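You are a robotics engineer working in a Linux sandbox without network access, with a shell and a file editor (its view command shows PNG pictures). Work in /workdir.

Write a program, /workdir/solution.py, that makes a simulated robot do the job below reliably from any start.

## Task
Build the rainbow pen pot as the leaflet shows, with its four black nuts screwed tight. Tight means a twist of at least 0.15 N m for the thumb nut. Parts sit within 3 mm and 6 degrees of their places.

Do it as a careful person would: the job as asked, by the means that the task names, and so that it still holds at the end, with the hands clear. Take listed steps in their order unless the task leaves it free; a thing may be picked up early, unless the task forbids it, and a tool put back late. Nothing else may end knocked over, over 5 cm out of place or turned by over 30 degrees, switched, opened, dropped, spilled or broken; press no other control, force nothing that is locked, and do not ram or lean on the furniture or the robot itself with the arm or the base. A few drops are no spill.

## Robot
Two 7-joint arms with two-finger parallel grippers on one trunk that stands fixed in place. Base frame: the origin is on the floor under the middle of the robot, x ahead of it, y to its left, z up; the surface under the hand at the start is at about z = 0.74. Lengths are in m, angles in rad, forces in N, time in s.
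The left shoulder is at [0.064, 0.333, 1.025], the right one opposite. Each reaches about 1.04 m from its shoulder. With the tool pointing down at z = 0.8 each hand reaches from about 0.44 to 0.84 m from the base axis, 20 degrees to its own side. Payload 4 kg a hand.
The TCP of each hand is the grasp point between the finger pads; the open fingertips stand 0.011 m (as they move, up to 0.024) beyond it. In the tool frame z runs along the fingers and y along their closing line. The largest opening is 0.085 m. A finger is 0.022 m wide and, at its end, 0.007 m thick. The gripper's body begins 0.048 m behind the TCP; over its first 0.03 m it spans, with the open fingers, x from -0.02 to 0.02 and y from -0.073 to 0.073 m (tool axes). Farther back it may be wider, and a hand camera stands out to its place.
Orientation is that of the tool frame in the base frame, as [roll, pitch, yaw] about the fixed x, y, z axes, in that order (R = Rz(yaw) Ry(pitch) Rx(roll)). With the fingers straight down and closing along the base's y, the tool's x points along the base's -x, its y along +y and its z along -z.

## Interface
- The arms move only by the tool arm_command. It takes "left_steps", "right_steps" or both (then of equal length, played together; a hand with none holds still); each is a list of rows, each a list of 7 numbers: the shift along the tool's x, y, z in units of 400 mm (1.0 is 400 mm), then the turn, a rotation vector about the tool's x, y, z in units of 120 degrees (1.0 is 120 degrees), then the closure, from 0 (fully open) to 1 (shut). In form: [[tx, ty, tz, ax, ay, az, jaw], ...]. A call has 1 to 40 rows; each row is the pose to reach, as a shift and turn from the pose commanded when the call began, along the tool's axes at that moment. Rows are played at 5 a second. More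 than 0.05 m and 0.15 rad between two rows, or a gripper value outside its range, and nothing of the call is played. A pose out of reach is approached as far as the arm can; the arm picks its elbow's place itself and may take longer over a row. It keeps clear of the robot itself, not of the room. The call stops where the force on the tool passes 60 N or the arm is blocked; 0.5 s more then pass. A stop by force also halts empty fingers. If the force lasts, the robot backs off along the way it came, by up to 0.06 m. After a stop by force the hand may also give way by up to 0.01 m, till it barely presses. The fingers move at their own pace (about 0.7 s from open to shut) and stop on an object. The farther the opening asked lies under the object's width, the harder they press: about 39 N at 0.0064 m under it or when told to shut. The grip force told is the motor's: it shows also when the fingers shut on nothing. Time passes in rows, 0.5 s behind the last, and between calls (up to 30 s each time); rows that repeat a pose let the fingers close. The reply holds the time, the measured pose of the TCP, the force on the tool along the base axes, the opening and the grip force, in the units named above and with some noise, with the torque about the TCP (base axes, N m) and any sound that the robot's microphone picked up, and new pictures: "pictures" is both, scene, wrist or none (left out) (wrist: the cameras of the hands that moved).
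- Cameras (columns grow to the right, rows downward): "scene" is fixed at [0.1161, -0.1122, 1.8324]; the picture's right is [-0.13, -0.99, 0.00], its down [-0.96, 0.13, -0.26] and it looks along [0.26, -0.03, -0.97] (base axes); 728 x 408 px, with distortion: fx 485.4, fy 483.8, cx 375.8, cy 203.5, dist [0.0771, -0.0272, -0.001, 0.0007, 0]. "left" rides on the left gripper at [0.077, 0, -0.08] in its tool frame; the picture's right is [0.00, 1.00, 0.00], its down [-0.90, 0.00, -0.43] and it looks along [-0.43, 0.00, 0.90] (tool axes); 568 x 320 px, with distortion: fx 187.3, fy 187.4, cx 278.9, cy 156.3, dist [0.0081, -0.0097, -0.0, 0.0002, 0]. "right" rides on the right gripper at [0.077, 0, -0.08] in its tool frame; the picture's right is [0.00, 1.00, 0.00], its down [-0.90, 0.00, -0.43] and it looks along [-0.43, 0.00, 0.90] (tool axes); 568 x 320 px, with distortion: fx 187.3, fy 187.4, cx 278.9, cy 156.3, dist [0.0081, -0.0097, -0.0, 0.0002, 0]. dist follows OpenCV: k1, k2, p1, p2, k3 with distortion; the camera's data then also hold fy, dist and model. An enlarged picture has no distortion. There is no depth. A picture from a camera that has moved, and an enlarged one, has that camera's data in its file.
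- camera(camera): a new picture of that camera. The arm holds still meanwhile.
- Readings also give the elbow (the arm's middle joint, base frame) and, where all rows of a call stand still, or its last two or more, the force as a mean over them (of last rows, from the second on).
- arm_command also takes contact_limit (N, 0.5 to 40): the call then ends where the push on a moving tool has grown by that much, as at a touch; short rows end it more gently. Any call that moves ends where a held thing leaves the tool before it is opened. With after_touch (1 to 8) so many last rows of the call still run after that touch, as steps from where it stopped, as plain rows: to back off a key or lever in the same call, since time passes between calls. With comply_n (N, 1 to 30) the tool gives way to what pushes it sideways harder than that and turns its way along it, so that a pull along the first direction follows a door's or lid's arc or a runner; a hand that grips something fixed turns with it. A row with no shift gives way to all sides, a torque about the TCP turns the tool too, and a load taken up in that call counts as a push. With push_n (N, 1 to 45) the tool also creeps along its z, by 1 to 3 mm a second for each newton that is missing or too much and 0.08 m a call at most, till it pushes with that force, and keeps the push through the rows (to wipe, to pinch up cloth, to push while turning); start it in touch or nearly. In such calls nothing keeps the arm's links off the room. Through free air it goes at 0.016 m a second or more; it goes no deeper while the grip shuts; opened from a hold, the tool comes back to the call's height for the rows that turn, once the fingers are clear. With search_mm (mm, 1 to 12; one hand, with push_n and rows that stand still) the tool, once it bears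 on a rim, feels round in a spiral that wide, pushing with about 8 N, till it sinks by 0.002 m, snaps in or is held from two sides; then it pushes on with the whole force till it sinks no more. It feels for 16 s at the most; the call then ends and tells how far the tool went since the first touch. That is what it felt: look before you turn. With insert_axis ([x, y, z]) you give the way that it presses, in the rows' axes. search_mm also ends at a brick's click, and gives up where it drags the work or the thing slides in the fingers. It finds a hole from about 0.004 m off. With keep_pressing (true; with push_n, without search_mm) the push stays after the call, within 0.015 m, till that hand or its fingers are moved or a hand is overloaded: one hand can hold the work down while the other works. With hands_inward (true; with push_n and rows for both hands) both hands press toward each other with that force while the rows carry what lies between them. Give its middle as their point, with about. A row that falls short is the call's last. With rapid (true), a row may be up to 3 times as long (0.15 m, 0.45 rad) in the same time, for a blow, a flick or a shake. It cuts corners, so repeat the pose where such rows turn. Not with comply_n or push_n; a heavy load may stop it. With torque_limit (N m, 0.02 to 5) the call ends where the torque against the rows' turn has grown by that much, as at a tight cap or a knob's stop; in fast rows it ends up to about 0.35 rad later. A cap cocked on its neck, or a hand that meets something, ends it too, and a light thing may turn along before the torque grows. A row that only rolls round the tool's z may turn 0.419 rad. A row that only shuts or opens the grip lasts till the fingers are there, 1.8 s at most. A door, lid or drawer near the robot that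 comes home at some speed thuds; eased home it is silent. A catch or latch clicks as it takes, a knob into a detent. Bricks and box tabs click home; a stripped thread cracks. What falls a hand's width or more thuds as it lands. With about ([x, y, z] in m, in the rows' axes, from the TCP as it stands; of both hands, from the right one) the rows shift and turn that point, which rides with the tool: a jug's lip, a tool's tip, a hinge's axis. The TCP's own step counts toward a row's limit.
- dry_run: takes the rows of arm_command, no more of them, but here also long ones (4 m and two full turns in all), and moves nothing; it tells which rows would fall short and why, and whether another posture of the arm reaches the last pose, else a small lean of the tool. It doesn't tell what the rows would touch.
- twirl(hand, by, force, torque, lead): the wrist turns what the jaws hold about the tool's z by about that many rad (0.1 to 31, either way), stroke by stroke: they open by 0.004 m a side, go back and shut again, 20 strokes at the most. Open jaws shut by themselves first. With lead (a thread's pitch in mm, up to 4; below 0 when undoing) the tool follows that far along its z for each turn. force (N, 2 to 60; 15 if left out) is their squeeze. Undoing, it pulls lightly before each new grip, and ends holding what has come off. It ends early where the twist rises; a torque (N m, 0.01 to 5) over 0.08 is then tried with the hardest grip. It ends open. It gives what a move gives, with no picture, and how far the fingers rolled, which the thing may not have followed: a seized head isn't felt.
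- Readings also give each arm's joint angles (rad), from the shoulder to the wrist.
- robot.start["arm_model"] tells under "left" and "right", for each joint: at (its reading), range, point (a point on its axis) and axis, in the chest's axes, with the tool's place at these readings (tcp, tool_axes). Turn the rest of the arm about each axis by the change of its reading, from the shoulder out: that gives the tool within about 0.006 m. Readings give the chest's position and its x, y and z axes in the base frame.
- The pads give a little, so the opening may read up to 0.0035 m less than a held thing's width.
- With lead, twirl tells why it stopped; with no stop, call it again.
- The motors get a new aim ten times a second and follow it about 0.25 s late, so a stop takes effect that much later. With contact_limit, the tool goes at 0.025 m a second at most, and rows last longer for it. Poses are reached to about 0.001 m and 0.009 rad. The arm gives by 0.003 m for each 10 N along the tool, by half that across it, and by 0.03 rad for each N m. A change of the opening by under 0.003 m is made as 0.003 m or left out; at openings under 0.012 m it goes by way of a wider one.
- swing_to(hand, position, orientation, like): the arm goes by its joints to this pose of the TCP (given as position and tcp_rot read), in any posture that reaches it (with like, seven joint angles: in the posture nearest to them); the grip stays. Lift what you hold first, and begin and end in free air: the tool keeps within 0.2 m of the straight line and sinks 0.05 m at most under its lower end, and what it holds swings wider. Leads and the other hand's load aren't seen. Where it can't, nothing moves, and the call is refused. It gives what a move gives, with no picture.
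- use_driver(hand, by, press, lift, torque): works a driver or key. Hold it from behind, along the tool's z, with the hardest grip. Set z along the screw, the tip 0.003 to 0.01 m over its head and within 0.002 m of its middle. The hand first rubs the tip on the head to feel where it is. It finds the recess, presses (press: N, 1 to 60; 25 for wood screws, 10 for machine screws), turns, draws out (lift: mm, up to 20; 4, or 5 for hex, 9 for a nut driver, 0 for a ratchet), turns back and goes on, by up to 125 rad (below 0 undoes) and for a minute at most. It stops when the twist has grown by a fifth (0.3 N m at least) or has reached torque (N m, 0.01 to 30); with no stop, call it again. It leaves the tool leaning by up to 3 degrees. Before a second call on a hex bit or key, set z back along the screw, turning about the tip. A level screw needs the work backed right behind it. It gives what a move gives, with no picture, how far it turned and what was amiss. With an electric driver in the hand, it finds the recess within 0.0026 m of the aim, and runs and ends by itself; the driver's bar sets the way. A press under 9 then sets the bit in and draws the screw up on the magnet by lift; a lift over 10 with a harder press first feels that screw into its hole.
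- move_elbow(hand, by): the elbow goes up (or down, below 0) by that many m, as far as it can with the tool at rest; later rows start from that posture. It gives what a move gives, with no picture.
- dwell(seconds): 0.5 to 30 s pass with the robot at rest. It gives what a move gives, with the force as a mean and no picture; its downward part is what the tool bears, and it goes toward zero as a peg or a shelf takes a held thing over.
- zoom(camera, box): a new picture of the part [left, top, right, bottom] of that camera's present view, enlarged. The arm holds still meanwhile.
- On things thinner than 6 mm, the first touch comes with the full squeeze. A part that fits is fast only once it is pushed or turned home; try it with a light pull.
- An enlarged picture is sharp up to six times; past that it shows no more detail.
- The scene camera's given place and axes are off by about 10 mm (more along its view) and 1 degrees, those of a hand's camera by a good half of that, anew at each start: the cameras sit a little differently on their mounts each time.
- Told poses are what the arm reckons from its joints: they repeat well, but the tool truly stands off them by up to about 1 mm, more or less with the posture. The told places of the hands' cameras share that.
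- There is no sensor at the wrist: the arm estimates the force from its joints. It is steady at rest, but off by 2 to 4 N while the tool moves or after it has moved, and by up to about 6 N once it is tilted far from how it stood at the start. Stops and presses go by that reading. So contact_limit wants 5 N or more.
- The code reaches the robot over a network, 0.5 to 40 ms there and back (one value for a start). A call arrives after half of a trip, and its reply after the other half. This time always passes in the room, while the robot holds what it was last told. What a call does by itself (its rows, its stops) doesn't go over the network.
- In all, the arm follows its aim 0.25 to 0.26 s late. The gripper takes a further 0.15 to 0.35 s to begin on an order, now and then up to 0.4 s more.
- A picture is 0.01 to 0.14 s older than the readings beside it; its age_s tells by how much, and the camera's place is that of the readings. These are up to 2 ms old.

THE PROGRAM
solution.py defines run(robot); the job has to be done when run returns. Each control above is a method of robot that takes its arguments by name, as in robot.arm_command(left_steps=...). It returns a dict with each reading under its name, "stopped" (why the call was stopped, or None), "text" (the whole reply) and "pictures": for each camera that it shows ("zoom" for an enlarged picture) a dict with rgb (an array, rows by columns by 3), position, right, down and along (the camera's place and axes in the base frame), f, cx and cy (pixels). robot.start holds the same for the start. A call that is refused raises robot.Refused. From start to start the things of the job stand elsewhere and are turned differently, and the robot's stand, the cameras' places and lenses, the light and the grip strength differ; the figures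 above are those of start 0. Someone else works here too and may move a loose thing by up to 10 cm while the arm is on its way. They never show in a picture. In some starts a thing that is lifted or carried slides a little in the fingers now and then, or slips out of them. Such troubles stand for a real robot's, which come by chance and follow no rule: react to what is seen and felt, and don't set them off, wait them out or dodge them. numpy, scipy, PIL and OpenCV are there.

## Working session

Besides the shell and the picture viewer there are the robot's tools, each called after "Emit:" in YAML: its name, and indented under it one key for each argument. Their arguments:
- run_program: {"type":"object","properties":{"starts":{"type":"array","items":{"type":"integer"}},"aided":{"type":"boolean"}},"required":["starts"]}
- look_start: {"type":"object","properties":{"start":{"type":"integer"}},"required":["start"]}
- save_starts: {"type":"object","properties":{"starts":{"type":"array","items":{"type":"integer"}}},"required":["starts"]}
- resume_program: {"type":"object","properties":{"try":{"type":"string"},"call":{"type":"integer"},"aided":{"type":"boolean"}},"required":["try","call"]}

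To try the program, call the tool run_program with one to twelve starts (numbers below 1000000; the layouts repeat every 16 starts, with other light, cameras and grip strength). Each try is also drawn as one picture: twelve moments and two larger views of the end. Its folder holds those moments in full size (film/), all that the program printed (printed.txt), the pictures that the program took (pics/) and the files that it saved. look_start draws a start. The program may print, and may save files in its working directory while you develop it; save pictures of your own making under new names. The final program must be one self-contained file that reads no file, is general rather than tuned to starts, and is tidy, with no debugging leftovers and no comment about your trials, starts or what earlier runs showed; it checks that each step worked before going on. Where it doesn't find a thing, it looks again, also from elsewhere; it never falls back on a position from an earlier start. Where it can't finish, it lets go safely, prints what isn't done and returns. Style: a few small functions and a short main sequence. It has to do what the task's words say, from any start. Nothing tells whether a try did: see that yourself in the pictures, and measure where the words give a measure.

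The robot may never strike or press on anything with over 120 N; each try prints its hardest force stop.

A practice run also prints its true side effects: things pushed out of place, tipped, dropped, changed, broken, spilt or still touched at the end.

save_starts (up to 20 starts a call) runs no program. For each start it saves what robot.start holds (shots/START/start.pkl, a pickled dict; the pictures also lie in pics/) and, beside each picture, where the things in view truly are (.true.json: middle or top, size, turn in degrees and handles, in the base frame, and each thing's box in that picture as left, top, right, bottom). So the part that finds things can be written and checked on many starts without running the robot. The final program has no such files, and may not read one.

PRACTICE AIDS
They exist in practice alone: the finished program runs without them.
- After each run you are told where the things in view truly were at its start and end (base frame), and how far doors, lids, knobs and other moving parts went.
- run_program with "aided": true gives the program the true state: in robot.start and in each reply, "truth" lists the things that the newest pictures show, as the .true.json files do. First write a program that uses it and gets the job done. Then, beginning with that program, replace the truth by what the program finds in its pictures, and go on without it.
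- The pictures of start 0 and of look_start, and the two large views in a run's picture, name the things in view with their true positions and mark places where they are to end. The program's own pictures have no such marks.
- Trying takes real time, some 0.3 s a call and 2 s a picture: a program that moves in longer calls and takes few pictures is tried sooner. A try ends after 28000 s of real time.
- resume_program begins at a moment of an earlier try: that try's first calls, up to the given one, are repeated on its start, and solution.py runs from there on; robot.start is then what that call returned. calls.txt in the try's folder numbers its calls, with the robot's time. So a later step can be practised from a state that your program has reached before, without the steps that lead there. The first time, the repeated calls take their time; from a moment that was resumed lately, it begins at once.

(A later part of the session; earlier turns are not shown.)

Emit:
run_program:
  starts: [0,2,4,5,6,8,9,10,11,13,14,15]
  aided: true

```text
start 0: the program ran to its end; ended at 8 s after 4 calls; force stops 0; side effects: none; picture: runs/012_start0/film.png
truly, at the start (base frame, m): pot base middle [0.315, -0.173, 0.798], turned -155.0 degrees; drilled stick middle [0.395, -0.476, 0.746], turned -123.0 degrees; drilled stick middle [0.5, 0.085, 0.746], turned 175.0 degrees; drilled stick middle [0.532, -0.19, 0.746], turned -86.0 degrees; drilled stick middle [0.339, -0.032, 0.746], turned -5.0 degrees; drilled stick middle [0.279, -0.554, 0.746], turned -25.0 degrees; drilled stick middle [0.308, -0.306, 0.746], turned -16.0 degrees; barrel bead middle [0.467, 0.147, 0.748], turned -4.0 degrees; barrel bead middle [0.479, -0.113, 0.748], turned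 99.0 degrees; barrel bead middle [0.415, 0.219, 0.748], turned -101.0 degrees; barrel bead middle [0.266, 0.05, 0.748], turned -165.0 degrees; drilled stick middle [0.328, 0.212, 0.746], turned 62.0 degrees; drilled stick middle [0.344, 0.085, 0.746], turned 124.0 degrees; drilled stick middle [0.541, -0.034, 0.746], turned -43.0 degrees; drilled stick middle [0.223, 0.032, 0.746], turned -94.0 degrees; drilled stick middle [0.456, -0.263, 0.746], turned -79.0 degrees
truly, at the end (base frame, m): pot base middle [0.315, -0.173, 0.798], turned -155.0 degrees; drilled stick middle [0.395, -0.476, 0.746], turned -123.0 degrees; drilled stick middle [0.5, 0.085, 0.746], turned 175.0 degrees; drilled stick middle [0.532, -0.19, 0.746], turned -86.0 degrees; drilled stick middle [0.339, -0.032, 0.746], turned -5.0 degrees; drilled stick middle [0.279, -0.554, 0.746], turned -25.0 degrees; drilled stick middle [0.308, -0.306, 0.746], turned -16.0 degrees; barrel bead middle [0.467, 0.147, 0.748], turned -4.0 degrees; barrel bead middle [0.479, -0.113, 0.748], turned 99.0 degrees; barrel bead middle [0.415, 0.219, 0.748], turned -101.0 degrees; barrel bead middle [0.266, 0.05, 0.748], turned -165.0 degrees; drilled stick middle [0.328, 0.212, 0.746], turned 62.0 degrees; drilled stick middle [0.344, 0.085, 0.746], turned 124.0 degrees; drilled stick middle [0.541, -0.034, 0.746], turned -43.0 degrees; drilled stick middle [0.223, 0.032, 0.746], turned -94.0 degrees; drilled stick middle [0.456, -0.263, 0.746], turned -79.0 degrees
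n
    A.travel(np.array([.45,y,1.03,h,0,0]));A.look()
                                           ~~~~~~^^
  File "solution.py", line 386, in look
    reply = self.read(self.robot.camera(camera=self.name))
  File "solution.py", line 321, in read
    self.position, self.joints, self.elbow, self.width, turn = (
    ^^^^^^^^^^^^^^^^^^^^^^^^^^^^^^^^^^^^^^^^^^^^^^^^^^^^^^^^
  File "solution.py", line 322, in <genexpr>
    np.array(reply[f"{self.name}_{key}"]) for key in ("position", "joint angles", "elbow", "grip_width", "tcp_rot"))
             ~~~~~^^^^^^^^^^^^^^^^^^^^^^
KeyError: 'left_position'

wall 6 cpu 0

start 2: the program ran to its end; ended at 8 s after 4 calls; force stops 0; side effects: none; picture: runs/012_start2/film.png
truly, at the start (base frame, m): pot base middle [0.359, -0.22, 0.798], turned -118.0 degrees; drilled stick middle [0.29, -0.526, 0.746], turned 85.0 degrees; drilled stick middle [0.717, 0.066, 0.746], turned -151.0 degrees; drilled stick middle [0.522, -0.332, 0.746], turned -120.0 degrees; drilled stick middle [0.631, 0.137, 0.746], turned 175.0 degrees; drilled stick middle [0.629, -0.572, 0.746], turned 169.0 degrees; drilled stick middle [0.361, -0.404, 0.746], turned 4.0 degrees; barrel bead middle [0.349, -0.057, 0.748], turned 125.0 degrees; barrel bead middle [0.304, 0.128, 0.748], turned -117.0 degrees; barrel bead middle [0.291, -0.044, 0.748], turned 68.0 degrees; barrel bead middle [0.489, -0.132, 0.748], turned 157.0 degrees; drilled stick middle [0.652, -0.015, 0.746], turned -11.0 degrees; drilled stick middle [0.443, 0.063, 0.746], turned -53.0 degrees; drilled stick middle [0.581, -0.091, 0.746], turned -143.0 degrees; drilled stick middle [0.461, -0.044, 0.746], turned 26.0 degrees; drilled stick middle [0.488,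 -0.465, 0.746], turned 150.0 degrees
truly, at the end (base frame, m): pot base middle [0.359, -0.22, 0.798], turned -118.0 degrees; drilled stick middle [0.29, -0.526, 0.746], turned 85.0 degrees; drilled stick middle [0.717, 0.066, 0.746], turned -151.0 degrees; drilled stick middle [0.522, -0.332, 0.746], turned -120.0 degrees; drilled stick middle [0.631, 0.137, 0.746], turned 175.0 degrees; drilled stick middle [0.629, -0.572, 0.746], turned 169.0 degrees; drilled stick middle [0.361, -0.404, 0.746], turned 4.0 degrees; barrel bead middle [0.349, -0.057, 0.748], turned 125.0 degrees; barrel bead middle [0.304, 0.128, 0.748], turned -117.0 degrees; barrel bead middle [0.291, -0.044, 0.748], turned 68.0 degrees; barrel bead middle [0.489, -0.132, 0.748], turned 157.0 degrees; drilled stick middle [0.652, -0.015, 0.746], turned -11.0 degrees; drilled stick middle [0.443, 0.063, 0.746], turned -53.0 degrees; drilled stick middle [0.581, -0.091, 0.746], turned -143.0 degrees; drilled stick middle [0.461, -0.044, 0.746], turned 26.0 degrees; drilled stick middle [0.488, -0.465, 0.746], turned 150.0 degrees
n
    A.travel(np.array([.45,y,1.03,h,0,0]));A.look()
                                           ~~~~~~^^
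  File "solution.py", line 386, in look
    reply = self.read(self.robot.camera(camera=self.name))
  File "solution.py", line 321, in read
    self.position, self.joints, self.elbow, self.width, turn = (
    ^^^^^^^^^^^^^^^^^^^^^^^^^^^^^^^^^^^^^^^^^^^^^^^^^^^^^^^^
  File "solution.py", line 322, in <genexpr>
    np.array(reply[f"{self.name}_{key}"]) for key in ("position", "joint angles", "elbow", "grip_width", "tcp_rot"))
             ~~~~~^^^^^^^^^^^^^^^^^^^^^^
KeyError: 'left_position'

wall 6 cpu 0

start 4: the program ran to its end; ended at 8 s after 4 calls; force stops 0; side effects: none; picture: runs/012_start4/film.png
truly, at the start (base frame, m): pot base middle [0.455, -0.23, 0.798], turned -90.0 degrees; drilled stick middle [0.447, -0.583, 0.746], turned -4.0 degrees; drilled stick middle [0.6, 0.032, 0.746], turned 81.0 degrees; drilled stick middle [0.579, -0.357, 0.746], turned 54.0 degrees; drilled stick middle [0.443, 0.039, 0.746], turned -2.0 degrees; drilled stick middle [0.313, -0.382, 0.746], turned -48.0 degrees; drilled stick middle [0.455, -0.399, 0.746], turned 164.0 degrees; barrel bead middle [0.469, 0.157, 0.748], turned 25.0 degrees; barrel bead middle [0.35, -0.149, 0.748], turned 49.0 degrees; barrel bead middle [0.599, 0.125, 0.748], turned 141.0 degrees; barrel bead middle [0.321, 0.097, 0.748], turned 176.0 degrees; drilled stick middle [0.454, -0.114, 0.746], turned -8.0 degrees; drilled stick middle [0.264, -0.024, 0.746], turned -83.0 degrees; drilled stick middle [0.579, -0.101, 0.746], turned -64.0 degrees; drilled stick middle [0.433, -0.036, 0.746], turned -16.0 degrees; drilled stick middle [0.593, -0.54, 0.746], turned 0.0 degrees
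truly, at the end (base frame, m): pot base middle [0.455, -0.23, 0.798], turned -90.0 degrees; drilled stick middle [0.447, -0.583, 0.746], turned -4.0 degrees; drilled stick middle [0.6, 0.032, 0.746], turned 81.0 degrees; drilled stick middle [0.579, -0.357, 0.746], turned 54.0 degrees; drilled stick middle [0.443, 0.039, 0.746], turned -2.0 degrees; drilled stick middle [0.313, -0.382, 0.746], turned -48.0 degrees; drilled stick middle [0.455, -0.399, 0.746], turned 164.0 degrees; barrel bead middle [0.469, 0.157, 0.748], turned 25.0 degrees; barrel bead middle [0.35, -0.149, 0.748], turned 49.0 degrees; barrel bead middle [0.599, 0.125, 0.748], turned 141.0 degrees; barrel bead middle [0.321, 0.097, 0.748], turned 176.0 degrees; drilled stick middle [0.454, -0.114, 0.746], turned -8.0 degrees; drilled stick middle [0.264, -0.024, 0.746], turned -83.0 degrees; drilled stick middle [0.579, -0.101, 0.746], turned -64.0 degrees; drilled stick middle [0.433, -0.036, 0.746], turned -16.0 degrees; drilled stick middle [0.593, -0.54, 0.746], turned 0.0 degrees
n
    A.travel(np.array([.45,y,1.03,h,0,0]));A.look()
                                           ~~~~~~^^
  File "solution.py", line 386, in look
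    reply = self.read(self.robot.camera(camera=self.name))
  File "solution.py", line 321, in read
    self.position, self.joints, self.elbow, self.width, turn = (
    ^^^^^^^^^^^^^^^^^^^^^^^^^^^^^^^^^^^^^^^^^^^^^^^^^^^^^^^^
  File "solution.py", line 322, in <genexpr>
    np.array(reply[f"{self.name}_{key}"]) for key in ("position", "joint angles", "elbow", "grip_width", "tcp_rot"))
             ~~~~~^^^^^^^^^^^^^^^^^^^^^^
KeyError: 'left_position'

wall 5 cpu 0

start 5: the program ran to its end; ended at 11 s after 5 calls; force stops 0; side effects: none; picture: runs/012_start5/film.png
truly, at the start (base frame, m): pot base middle [0.351, -0.155, 0.798], turned -177.0 degrees; drilled stick middle [0.445, -0.382, 0.746], turned 17.0 degrees; drilled stick middle [0.547, 0.239, 0.746], turned -112.0 degrees; drilled stick middle [0.456, -0.229, 0.746], turned -93.0 degrees; drilled stick middle [0.285, -0.012, 0.746], turned 82.0 degrees; drilled stick middle [0.419, -0.318, 0.746], turned 7.0 degrees; drilled stick middle [0.565, -0.311, 0.746], turned -177.0 degrees; barrel bead middle [0.29, 0.238, 0.748], turned 135.0 degrees; barrel bead middle [0.557, -0.032, 0.748], turned -169.0 degrees; barrel bead middle [0.466, 0.133, 0.748], turned 103.0 degrees; barrel bead middle [0.577, 0.033, 0.748], turned -17.0 degrees; drilled stick middle [0.488, 0.047, 0.746], turned 4.0 degrees; drilled stick middle [0.358, 0.132, 0.746], turned -60.0 degrees; drilled stick middle [0.499, -0.061, 0.746], turned -95.0 degrees; drilled stick middle [0.429, 0.275, 0.746], turned 162.0 degrees; drilled stick middle [0.695, -0.478, 0.746], turned -36.0 degrees
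truly, at the end (base frame, m): pot base middle [0.351, -0.155, 0.798], turned -177.0 degrees; drilled stick middle [0.445, -0.382, 0.746], turned 17.0 degrees; drilled stick middle [0.547, 0.239, 0.746], turned -112.0 degrees; drilled stick middle [0.456, -0.229, 0.746], turned -93.0 degrees; drilled stick middle [0.285, -0.012, 0.746], turned 82.0 degrees; drilled stick middle [0.419, -0.318, 0.746], turned 7.0 degrees; drilled stick middle [0.565, -0.311, 0.746], turned -177.0 degrees; barrel bead middle [0.29, 0.238, 0.748], turned 135.0 degrees; barrel bead middle [0.557, -0.032, 0.748], turned -169.0 degrees; barrel bead middle [0.466, 0.133, 0.748], turned 103.0 degrees; barrel bead middle [0.577, 0.033, 0.748], turned -17.0 degrees; drilled stick middle [0.488, 0.047, 0.746], turned 4.0 degrees; drilled stick middle [0.358, 0.132, 0.746], turned -60.0 degrees; drilled stick middle [0.499, -0.061, 0.746], turned -95.0 degrees; drilled stick middle [0.429, 0.275, 0.746], turned 162.0 degrees; drilled stick middle [0.695, -0.478, 0.746], turned -36.0 degrees
n
    A.travel(np.array([.45,y,1.03,h,0,0]));A.look()
                                           ~~~~~~^^
  File "solution.py", line 386, in look
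    reply = self.read(self.robot.camera(camera=self.name))
  File "solution.py", line 321, in read
    self.position, self.joints, self.elbow, self.width, turn = (
    ^^^^^^^^^^^^^^^^^^^^^^^^^^^^^^^^^^^^^^^^^^^^^^^^^^^^^^^^
  File "solution.py", line 322, in <genexpr>
    np.array(reply[f"{self.name}_{key}"]) for key in ("position", "joint angles", "elbow", "grip_width", "tcp_rot"))
             ~~~~~^^^^^^^^^^^^^^^^^^^^^^
KeyError: 'left_position'

wall 8 cpu 0

start 6: the program ran to its end; ended at 11 s after 5 calls; force stops 0; side effects: none; picture: runs/012_start6/film.png
truly, at the start (base frame, m): pot base middle [0.365, -0.12, 0.798], turned 140.0 degrees; drilled stick middle [0.335, -0.443, 0.746], turned -92.0 degrees; drilled stick middle [0.553, 0.071, 0.746], turned 6.0 degrees; drilled stick middle [0.544, -0.195, 0.746], turned 21.0 degrees; drilled stick middle [0.352, -0.002, 0.746], turned 2.0 degrees; drilled stick middle [0.478, -0.597, 0.746], turned 54.0 degrees; drilled stick middle [0.343, -0.317, 0.746], turned 1.0 degrees; barrel bead middle [0.499, 0.139, 0.748], turned 80.0 degrees; barrel bead middle [0.433, 0.139, 0.748], turned 138.0 degrees; barrel bead middle [0.495, 0.006, 0.748], turned 47.0 degrees; barrel bead middle [0.541, -0.011, 0.748], turned -152.0 degrees; drilled stick middle [0.564, -0.074, 0.746], turned 153.0 degrees; drilled stick middle [0.389, 0.2, 0.746], turned 173.0 degrees; drilled stick middle [0.61, 0.199, 0.746], turned -121.0 degrees; drilled stick middle [0.34, 0.076, 0.746], turned 176.0 degrees; drilled stick middle [0.388, -0.494, 0.746], turned -93.0 degrees
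truly, at the end (base frame, m): pot base middle [0.365, -0.12, 0.798], turned 140.0 degrees; drilled stick middle [0.335, -0.443, 0.746], turned -92.0 degrees; drilled stick middle [0.553, 0.071, 0.746], turned 6.0 degrees; drilled stick middle [0.544, -0.195, 0.746], turned 21.0 degrees; drilled stick middle [0.352, -0.002, 0.746], turned 2.0 degrees; drilled stick middle [0.478, -0.597, 0.746], turned 54.0 degrees; drilled stick middle [0.343, -0.317, 0.746], turned 1.0 degrees; barrel bead middle [0.499, 0.139, 0.748], turned 80.0 degrees; barrel bead middle [0.433, 0.139, 0.748], turned 138.0 degrees; barrel bead middle [0.495, 0.006, 0.748], turned 47.0 degrees; barrel bead middle [0.541, -0.011, 0.748], turned -152.0 degrees; drilled stick middle [0.564, -0.074, 0.746], turned 153.0 degrees; drilled stick middle [0.389, 0.2, 0.746], turned 173.0 degrees; drilled stick middle [0.61, 0.199, 0.746], turned -121.0 degrees; drilled stick middle [0.34, 0.076, 0.746], turned 176.0 degrees; drilled stick middle [0.388, -0.494, 0.746], turned -93.0 degrees
n
    A.travel(np.array([.45,y,1.03,h,0,0]));A.look()
                                           ~~~~~~^^
  File "solution.py", line 386, in look
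    reply = self.read(self.robot.camera(camera=self.name))
  File "solution.py", line 321, in read
    self.position, self.joints, self.elbow, self.width, turn = (
    ^^^^^^^^^^^^^^^^^^^^^^^^^^^^^^^^^^^^^^^^^^^^^^^^^^^^^^^^
  File "solution.py", line 322, in <genexpr>
    np.array(reply[f"{self.name}_{key}"]) for key in ("position", "joint angles", "elbow", "grip_width", "tcp_rot"))
             ~~~~~^^^^^^^^^^^^^^^^^^^^^^
KeyError: 'left_position'

wall 8 cpu 0

start 8: the program ran to its end; ended at 8 s after 4 calls; force stops 0; side effects: none; picture: runs/012_start8/film.png
truly, at the start (base frame, m): pot base middle [0.487, -0.163, 0.798], turned -16.0 degrees; drilled stick middle [0.355, -0.601, 0.746], turned 170.0 degrees; drilled stick middle [0.648, 0.179, 0.746], turned -71.0 degrees; drilled stick middle [0.308, -0.209, 0.746], turned 23.0 degrees; drilled stick middle [0.405, -0.05, 0.746], turned 1.0 degrees; drilled stick middle [0.321, -0.4, 0.746], turned -100.0 degrees; drilled stick middle [0.438, -0.324, 0.746], turned -98.0 degrees; barrel bead middle [0.563, -0.008, 0.748], turned -10.0 degrees; barrel bead middle [0.459, 0.011, 0.748], turned 131.0 degrees; barrel bead middle [0.373, 0.172, 0.748], turned 130.0 degrees; barrel bead middle [0.304, -0.08, 0.748], turned -64.0 degrees; drilled stick middle [0.422, 0.083, 0.746], turned 32.0 degrees; drilled stick middle [0.299, 0.105, 0.746], turned -148.0 degrees; drilled stick middle [0.481, 0.197, 0.746], turned -108.0 degrees; drilled stick middle [0.321, -0.126, 0.746], turned -4.0 degrees; drilled stick middle [0.466, -0.552, 0.746], turned 120.0 degrees
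truly, at the end (base frame, m): pot base middle [0.487, -0.163, 0.798], turned -16.0 degrees; drilled stick middle [0.355, -0.601, 0.746], turned 170.0 degrees; drilled stick middle [0.648, 0.179, 0.746], turned -71.0 degrees; drilled stick middle [0.308, -0.209, 0.746], turned 23.0 degrees; drilled stick middle [0.405, -0.05, 0.746], turned 1.0 degrees; drilled stick middle [0.321, -0.4, 0.746], turned -100.0 degrees; drilled stick middle [0.438, -0.324, 0.746], turned -98.0 degrees; barrel bead middle [0.563, -0.008, 0.748], turned -10.0 degrees; barrel bead middle [0.459, 0.011, 0.748], turned 131.0 degrees; barrel bead middle [0.373, 0.172, 0.748], turned 130.0 degrees; barrel bead middle [0.304, -0.08, 0.748], turned -64.0 degrees; drilled stick middle [0.422, 0.083, 0.746], turned 32.0 degrees; drilled stick middle [0.299, 0.105, 0.746], turned -148.0 degrees; drilled stick middle [0.481, 0.197, 0.746], turned -108.0 degrees; drilled stick middle [0.321, -0.126, 0.746], turned -4.0 degrees; drilled stick middle [0.466, -0.552, 0.746], turned 120.0 degrees
n
    A.travel(np.array([.45,y,1.03,h,0,0]));A.look()
                                           ~~~~~~^^
  File "solution.py", line 386, in look
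    reply = self.read(self.robot.camera(camera=self.name))
  File "solution.py", line 321, in read
    self.position, self.joints, self.elbow, self.width, turn = (
    ^^^^^^^^^^^^^^^^^^^^^^^^^^^^^^^^^^^^^^^^^^^^^^^^^^^^^^^^
  File "solution.py", line 322, in <genexpr>
    np.array(reply[f"{self.name}_{key}"]) for key in ("position", "joint angles", "elbow", "grip_width", "tcp_rot"))
             ~~~~~^^^^^^^^^^^^^^^^^^^^^^
KeyError: 'left_position'

wall 6 cpu 0

start 9: the program ran to its end; ended at 9 s after 4 calls; force stops 0; side effects: none; picture: runs/012_start9/film.png
truly, at the start (base frame, m): pot base middle [0.466, -0.193, 0.798], turned -89.0 degrees; drilled stick middle [0.34, -0.465, 0.746], turned 56.0 degrees; drilled stick middle [0.533, 0.153, 0.746], turned 29.0 degrees; drilled stick middle [0.575, -0.219, 0.746], turned -81.0 degrees; drilled stick middle [0.372, -0.076, 0.746], turned -3.0 degrees; drilled stick middle [0.391, -0.603, 0.746], turned 63.0 degrees; drilled stick middle [0.305, -0.295, 0.746], turned -73.0 degrees; barrel bead middle [0.482, -0.026, 0.748], turned 62.0 degrees; barrel bead middle [0.351, -0.016, 0.748], turned -78.0 degrees; barrel bead middle [0.569, -0.01, 0.748], turned -51.0 degrees; barrel bead middle [0.282, 0.07, 0.748], turned -44.0 degrees; drilled stick middle [0.545, 0.056, 0.746], turned 170.0 degrees; drilled stick middle [0.31, 0.168, 0.746], turned 106.0 degrees; drilled stick middle [0.565, -0.099, 0.746], turned 178.0 degrees; drilled stick middle [0.414, 0.036, 0.746], turned -11.0 degrees; drilled stick middle [0.513, -0.427, 0.746], turned -22.0 degrees
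truly, at the end (base frame, m): pot base middle [0.466, -0.193, 0.798], turned -89.0 degrees; drilled stick middle [0.34, -0.465, 0.746], turned 56.0 degrees; drilled stick middle [0.533, 0.153, 0.746], turned 29.0 degrees; drilled stick middle [0.575, -0.219, 0.746], turned -81.0 degrees; drilled stick middle [0.372, -0.076, 0.746], turned -3.0 degrees; drilled stick middle [0.391, -0.603, 0.746], turned 63.0 degrees; drilled stick middle [0.305, -0.295, 0.746], turned -73.0 degrees; barrel bead middle [0.482, -0.026, 0.748], turned 62.0 degrees; barrel bead middle [0.351, -0.016, 0.748], turned -78.0 degrees; barrel bead middle [0.569, -0.01, 0.748], turned -51.0 degrees; barrel bead middle [0.282, 0.07, 0.748], turned -44.0 degrees; drilled stick middle [0.545, 0.056, 0.746], turned 170.0 degrees; drilled stick middle [0.31, 0.168, 0.746], turned 106.0 degrees; drilled stick middle [0.565, -0.099, 0.746], turned 178.0 degrees; drilled stick middle [0.414, 0.036, 0.746], turned -11.0 degrees; drilled stick middle [0.513, -0.427, 0.746], turned -22.0 degrees
n
    A.travel(np.array([.45,y,1.03,h,0,0]));A.look()
                                           ~~~~~~^^
  File "solution.py", line 386, in look
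    reply = self.read(self.robot.camera(camera=self.name))
  File "solution.py", line 321, in read
    self.position, self.joints, self.elbow, self.width, turn = (
    ^^^^^^^^^^^^^^^^^^^^^^^^^^^^^^^^^^^^^^^^^^^^^^^^^^^^^^^^
  File "solution.py", line 322, in <genexpr>
    np.array(reply[f"{self.name}_{key}"]) for key in ("position", "joint angles", "elbow", "grip_width", "tcp_rot"))
             ~~~~~^^^^^^^^^^^^^^^^^^^^^^
KeyError: 'left_position'

wall 5 cpu 0

start 10: the program ran to its end; ended at 8 s after 4 calls; force stops 0; side effects: none; picture: runs/012_start10/film.png
truly, at the start (base frame, m): pot base middle [0.432, -0.236, 0.798], turned -92.0 degrees; drilled stick middle [0.638, -0.528, 0.746], turned -84.0 degrees; drilled stick middle [0.51, -0.054, 0.746], turned -18.0 degrees; drilled stick middle [0.315, -0.227, 0.746], turned 92.0 degrees; drilled stick middle [0.369, -0.068, 0.746], turned 21.0 degrees; drilled stick middle [0.474, -0.384, 0.746], turned -64.0 degrees; drilled stick middle [0.448, -0.495, 0.746], turned 31.0 degrees; barrel bead middle [0.32, 0.156, 0.748], turned -116.0 degrees; barrel bead middle [0.449, 0.094, 0.748], turned 80.0 degrees; barrel bead middle [0.552, 0.05, 0.748], turned -72.0 degrees; barrel bead middle [0.269, -0.131, 0.748], turned -152.0 degrees; drilled stick middle [0.393, 0.136, 0.746], turned -72.0 degrees; drilled stick middle [0.303, 0.046, 0.746], turned -133.0 degrees; drilled stick middle [0.355, -0.364, 0.746], turned -178.0 degrees; drilled stick middle [0.368, -0.138, 0.746], turned -5.0 degrees; drilled stick middle [0.59, -0.232, 0.746], turned -110.0 degrees
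truly, at the end (base frame, m): pot base middle [0.432, -0.236, 0.798], turned -92.0 degrees; drilled stick middle [0.638, -0.528, 0.746], turned -84.0 degrees; drilled stick middle [0.51, -0.054, 0.746], turned -18.0 degrees; drilled stick middle [0.315, -0.227, 0.746], turned 92.0 degrees; drilled stick middle [0.369, -0.068, 0.746], turned 21.0 degrees; drilled stick middle [0.474, -0.384, 0.746], turned -64.0 degrees; drilled stick middle [0.448, -0.495, 0.746], turned 31.0 degrees; barrel bead middle [0.32, 0.156, 0.748], turned -116.0 degrees; barrel bead middle [0.449, 0.094, 0.748], turned 80.0 degrees; barrel bead middle [0.552, 0.05, 0.748], turned -72.0 degrees; barrel bead middle [0.269, -0.131, 0.748], turned -152.0 degrees; drilled stick middle [0.393, 0.136, 0.746], turned -72.0 degrees; drilled stick middle [0.303, 0.046, 0.746], turned -133.0 degrees; drilled stick middle [0.355, -0.364, 0.746], turned -178.0 degrees; drilled stick middle [0.368, -0.138, 0.746], turned -5.0 degrees; drilled stick middle [0.59, -0.232, 0.746], turned -110.0 degrees
n
    A.travel(np.array([.45,y,1.03,h,0,0]));A.look()
                                           ~~~~~~^^
  File "solution.py", line 386, in look
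    reply = self.read(self.robot.camera(camera=self.name))
  File "solution.py", line 321, in read
    self.position, self.joints, self.elbow, self.width, turn = (
    ^^^^^^^^^^^^^^^^^^^^^^^^^^^^^^^^^^^^^^^^^^^^^^^^^^^^^^^^
  File "solution.py", line 322, in <genexpr>
    np.array(reply[f"{self.name}_{key}"]) for key in ("position", "joint angles", "elbow", "grip_width", "tcp_rot"))
             ~~~~~^^^^^^^^^^^^^^^^^^^^^^
KeyError: 'left_position'

wall 5 cpu 0

start 11: the program ran to its end; ended at 11 s after 5 calls; force stops 0; side effects: none; picture: runs/012_start11/film.png
truly, at the start (base frame, m): pot base middle [0.335, -0.087, 0.798], turned 1.0 degrees; drilled stick middle [0.462, -0.522, 0.746], turned 127.0 degrees; drilled stick middle [0.337, 0.11, 0.746], turned 27.0 degrees; drilled stick middle [0.333, -0.58, 0.746], turned 71.0 degrees; drilled stick middle [0.614, 0.187, 0.746], turned 25.0 degrees; drilled stick middle [0.347, -0.267, 0.746], turned 7.0 degrees; drilled stick middle [0.331, 0.045, 0.746], turned 8.0 degrees; barrel bead middle [0.496, 0.161, 0.748], turned -121.0 degrees; barrel bead middle [0.424, 0.039, 0.748], turned -157.0 degrees; barrel bead middle [0.44, 0.158, 0.748], turned 11.0 degrees; barrel bead middle [0.442, -0.096, 0.748], turned 110.0 degrees; drilled stick middle [0.23, 0.051, 0.746], turned -75.0 degrees; drilled stick middle [0.43, 0.225, 0.746], turned -16.0 degrees; drilled stick middle [0.244, -0.234, 0.746], turned 113.0 degrees; drilled stick middle [0.25, 0.238, 0.746], turned 99.0 degrees; drilled stick middle [0.542, -0.197, 0.746], turned -88.0 degrees
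truly, at the end (base frame, m): pot base middle [0.335, -0.087, 0.798], turned 1.0 degrees; drilled stick middle [0.462, -0.522, 0.746], turned 127.0 degrees; drilled stick middle [0.337, 0.11, 0.746], turned 27.0 degrees; drilled stick middle [0.333, -0.58, 0.746], turned 71.0 degrees; drilled stick middle [0.614, 0.187, 0.746], turned 25.0 degrees; drilled stick middle [0.347, -0.267, 0.746], turned 7.0 degrees; drilled stick middle [0.331, 0.045, 0.746], turned 8.0 degrees; barrel bead middle [0.496, 0.161, 0.748], turned -121.0 degrees; barrel bead middle [0.424, 0.039, 0.748], turned -157.0 degrees; barrel bead middle [0.44, 0.158, 0.748], turned 11.0 degrees; barrel bead middle [0.442, -0.096, 0.748], turned 110.0 degrees; drilled stick middle [0.23, 0.051, 0.746], turned -75.0 degrees; drilled stick middle [0.43, 0.225, 0.746], turned -16.0 degrees; drilled stick middle [0.244, -0.234, 0.746], turned 113.0 degrees; drilled stick middle [0.25, 0.238, 0.746], turned 99.0 degrees; drilled stick middle [0.542, -0.197, 0.746], turned -88.0 degrees
n
    A.travel(np.array([.45,y,1.03,h,0,0]));A.look()
                                           ~~~~~~^^
  File "solution.py", line 386, in look
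    reply = self.read(self.robot.camera(camera=self.name))
  File "solution.py", line 321, in read
    self.position, self.joints, self.elbow, self.width, turn = (
    ^^^^^^^^^^^^^^^^^^^^^^^^^^^^^^^^^^^^^^^^^^^^^^^^^^^^^^^^
  File "solution.py", line 322, in <genexpr>
    np.array(reply[f"{self.name}_{key}"]) for key in ("position", "joint angles", "elbow", "grip_width", "tcp_rot"))
             ~~~~~^^^^^^^^^^^^^^^^^^^^^^
KeyError: 'left_position'

wall 8 cpu 0

start 13: the program ran to its end; ended at 9 s after 4 calls; force stops 0; side effects: none; picture: runs/012_start13/film.png
truly, at the start (base frame, m): pot base middle [0.518, -0.227, 0.798], turned -91.0 degrees; drilled stick middle [0.459, -0.579, 0.746], turned -88.0 degrees; drilled stick middle [0.392, -0.114, 0.746], turned -25.0 degrees; drilled stick middle [0.64, -0.513, 0.746], turned -161.0 degrees; drilled stick middle [0.427, -0.366, 0.746], turned 0.0 degrees; drilled stick middle [0.532, -0.427, 0.746], turned 78.0 degrees; drilled stick middle [0.682, -0.264, 0.746], turned -85.0 degrees; barrel bead middle [0.405, 0.001, 0.748], turned 97.0 degrees; barrel bead middle [0.526, 0.083, 0.748], turned -66.0 degrees; barrel bead middle [0.669, -0.142, 0.748], turned -58.0 degrees; barrel bead middle [0.427, 0.045, 0.748], turned 67.0 degrees; drilled stick middle [0.512, -0.085, 0.746], turned -121.0 degrees; drilled stick middle [0.614, 0.173, 0.746], turned -1.0 degrees; drilled stick middle [0.433, 0.142, 0.746], turned -6.0 degrees; drilled stick middle [0.623, -0.049, 0.746], turned 164.0 degrees; drilled stick middle [0.507, -0.672, 0.746], turned 103.0 degrees
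truly, at the end (base frame, m): pot base middle [0.518, -0.227, 0.798], turned -91.0 degrees; drilled stick middle [0.459, -0.579, 0.746], turned -88.0 degrees; drilled stick middle [0.392, -0.114, 0.746], turned -25.0 degrees; drilled stick middle [0.64, -0.513, 0.746], turned -161.0 degrees; drilled stick middle [0.427, -0.366, 0.746], turned 0.0 degrees; drilled stick middle [0.532, -0.427, 0.746], turned 78.0 degrees; drilled stick middle [0.682, -0.264, 0.746], turned -85.0 degrees; barrel bead middle [0.405, 0.001, 0.748], turned 97.0 degrees; barrel bead middle [0.526, 0.083, 0.748], turned -66.0 degrees; barrel bead middle [0.669, -0.142, 0.748], turned -58.0 degrees; barrel bead middle [0.427, 0.045, 0.748], turned 67.0 degrees; drilled stick middle [0.512, -0.085, 0.746], turned -121.0 degrees; drilled stick middle [0.614, 0.173, 0.746], turned -1.0 degrees; drilled stick middle [0.433, 0.142, 0.746], turned -6.0 degrees; drilled stick middle [0.623, -0.049, 0.746], turned 164.0 degrees; drilled stick middle [0.507, -0.672, 0.746], turned 103.0 degrees
n
    A.travel(np.array([.45,y,1.03,h,0,0]));A.look()
                                           ~~~~~~^^
  File "solution.py", line 386, in look
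    reply = self.read(self.robot.camera(camera=self.name))
  File "solution.py", line 321, in read
    self.position, self.joints, self.elbow, self.width, turn = (
    ^^^^^^^^^^^^^^^^^^^^^^^^^^^^^^^^^^^^^^^^^^^^^^^^^^^^^^^^
  File "solution.py", line 322, in <genexpr>
    np.array(reply[f"{self.name}_{key}"]) for key in ("position", "joint angles", "elbow", "grip_width", "tcp_rot"))
             ~~~~~^^^^^^^^^^^^^^^^^^^^^^
KeyError: 'left_position'

wall 6 cpu 0

start 14: the program ran to its end; ended at 11 s after 5 calls; force stops 0; side effects: none; picture: runs/012_start14/film.png
truly, at the start (base frame, m): pot base middle [0.53, -0.13, 0.798], turned -144.0 degrees; drilled stick middle [0.327, -0.237, 0.746], turned -100.0 degrees; drilled stick middle [0.663, -0.128, 0.746], turned 95.0 degrees; drilled stick middle [0.642, -0.346, 0.746], turned 148.0 degrees; drilled stick middle [0.354, 0.244, 0.746], turned -26.0 degrees; drilled stick middle [0.387, -0.349, 0.746], turned -19.0 degrees; drilled stick middle [0.495, -0.438, 0.746], turned -73.0 degrees; barrel bead middle [0.472, 0.19, 0.748], turned -89.0 degrees; barrel bead middle [0.552, 0.241, 0.748], turned 51.0 degrees; barrel bead middle [0.671, 0.244, 0.748], turned 166.0 degrees; barrel bead middle [0.368, 0.056, 0.748], turned 69.0 degrees; drilled stick middle [0.65, 0.035, 0.746], turned 124.0 degrees; drilled stick middle [0.522, 0.09, 0.746], turned -145.0 degrees; drilled stick middle [0.753, 0.173, 0.746], turned -57.0 degrees; drilled stick middle [0.421, 0.078, 0.746], turned -83.0 degrees; drilled stick middle [0.628, -0.452, 0.746], turned 10.0 degrees
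truly, at the end (base frame, m): pot base middle [0.53, -0.13, 0.798], turned -144.0 degrees; drilled stick middle [0.327, -0.237, 0.746], turned -100.0 degrees; drilled stick middle [0.663, -0.128, 0.746], turned 95.0 degrees; drilled stick middle [0.642, -0.346, 0.746], turned 148.0 degrees; drilled stick middle [0.354, 0.244, 0.746], turned -26.0 degrees; drilled stick middle [0.387, -0.349, 0.746], turned -19.0 degrees; drilled stick middle [0.495, -0.438, 0.746], turned -73.0 degrees; barrel bead middle [0.472, 0.19, 0.748], turned -89.0 degrees; barrel bead middle [0.552, 0.241, 0.748], turned 51.0 degrees; barrel bead middle [0.671, 0.244, 0.748], turned 166.0 degrees; barrel bead middle [0.368, 0.056, 0.748], turned 69.0 degrees; drilled stick middle [0.65, 0.035, 0.746], turned 124.0 degrees; drilled stick middle [0.522, 0.09, 0.746], turned -145.0 degrees; drilled stick middle [0.753, 0.173, 0.746], turned -57.0 degrees; drilled stick middle [0.421, 0.078, 0.746], turned -83.0 degrees; drilled stick middle [0.628, -0.452, 0.746], turned 10.0 degrees
n
    A.travel(np.array([.45,y,1.03,h,0,0]));A.look()
                                           ~~~~~~^^
  File "solution.py", line 386, in look
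    reply = self.read(self.robot.camera(camera=self.name))
  File "solution.py", line 321, in read
    self.position, self.joints, self.elbow, self.width, turn = (
    ^^^^^^^^^^^^^^^^^^^^^^^^^^^^^^^^^^^^^^^^^^^^^^^^^^^^^^^^
  File "solution.py", line 322, in <genexpr>
    np.array(reply[f"{self.name}_{key}"]) for key in ("position", "joint angles", "elbow", "grip_width", "tcp_rot"))
             ~~~~~^^^^^^^^^^^^^^^^^^^^^^
KeyError: 'left_position'

wall 8 cpu 0

start 15: the program ran to its end; ended at 9 s after 4 calls; force stops 0; side effects: none; picture: runs/012_start15/film.png
truly, at the start (base frame, m): pot base middle [0.418, -0.104, 0.798], turned -167.0 degrees; drilled stick middle [0.486, -0.519, 0.746], turned 178.0 degrees; drilled stick middle [0.568, 0.158, 0.746], turned 84.0 degrees; drilled stick middle [0.49, -0.311, 0.746], turned -4.0 degrees; drilled stick middle [0.335, 0.23, 0.746], turned -106.0 degrees; drilled stick middle [0.73, -0.466, 0.746], turned 87.0 degrees; drilled stick middle [0.349, -0.409, 0.746], turned 106.0 degrees; barrel bead middle [0.397, 0.284, 0.748], turned -123.0 degrees; barrel bead middle [0.5, 0.047, 0.748], turned -141.0 degrees; barrel bead middle [0.688, 0.051, 0.748], turned -30.0 degrees; barrel bead middle [0.529, -0.089, 0.748], turned 27.0 degrees; drilled stick middle [0.471, 0.231, 0.746], turned 171.0 degrees; drilled stick middle [0.591, -0.013, 0.746], turned -167.0 degrees; drilled stick middle [0.621, -0.108, 0.746], turned -113.0 degrees; drilled stick middle [0.431, 0.114, 0.746], turned 21.0 degrees; drilled stick middle [0.46, -0.37, 0.746], turned -10.0 degrees
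truly, at the end (base frame, m): pot base middle [0.418, -0.104, 0.798], turned -167.0 degrees; drilled stick middle [0.486, -0.519, 0.746], turned 178.0 degrees; drilled stick middle [0.568, 0.158, 0.746], turned 84.0 degrees; drilled stick middle [0.49, -0.311, 0.746], turned -4.0 degrees; drilled stick middle [0.335, 0.23, 0.746], turned -106.0 degrees; drilled stick middle [0.73, -0.466, 0.746], turned 87.0 degrees; drilled stick middle [0.349, -0.409, 0.746], turned 106.0 degrees; barrel bead middle [0.397, 0.284, 0.748], turned -123.0 degrees; barrel bead middle [0.5, 0.047, 0.748], turned -141.0 degrees; barrel bead middle [0.688, 0.051, 0.748], turned -30.0 degrees; barrel bead middle [0.529, -0.089, 0.748], turned 27.0 degrees; drilled stick middle [0.471, 0.231, 0.746], turned 171.0 degrees; drilled stick middle [0.591, -0.013, 0.746], turned -167.0 degrees; drilled stick middle [0.621, -0.108, 0.746], turned -113.0 degrees; drilled stick middle [0.431, 0.114, 0.746], turned 21.0 degrees; drilled stick middle [0.46, -0.37, 0.746], turned -10.0 degrees
n
    A.travel(np.array([.45,y,1.03,h,0,0]));A.look()
                                           ~~~~~~^^
  File "solution.py", line 386, in look
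    reply = self.read(self.robot.camera(camera=self.name))
  File "solution.py", line 321, in read
    self.position, self.joints, self.elbow, self.width, turn = (
    ^^^^^^^^^^^^^^^^^^^^^^^^^^^^^^^^^^^^^^^^^^^^^^^^^^^^^^^^
  File "solution.py", line 322, in <genexpr>
    np.array(reply[f"{self.name}_{key}"]) for key in ("position", "joint angles", "elbow", "grip_width", "tcp_rot"))
             ~~~~~^^^^^^^^^^^^^^^^^^^^^^
KeyError: 'left_position'

wall 6 cpu 0
```

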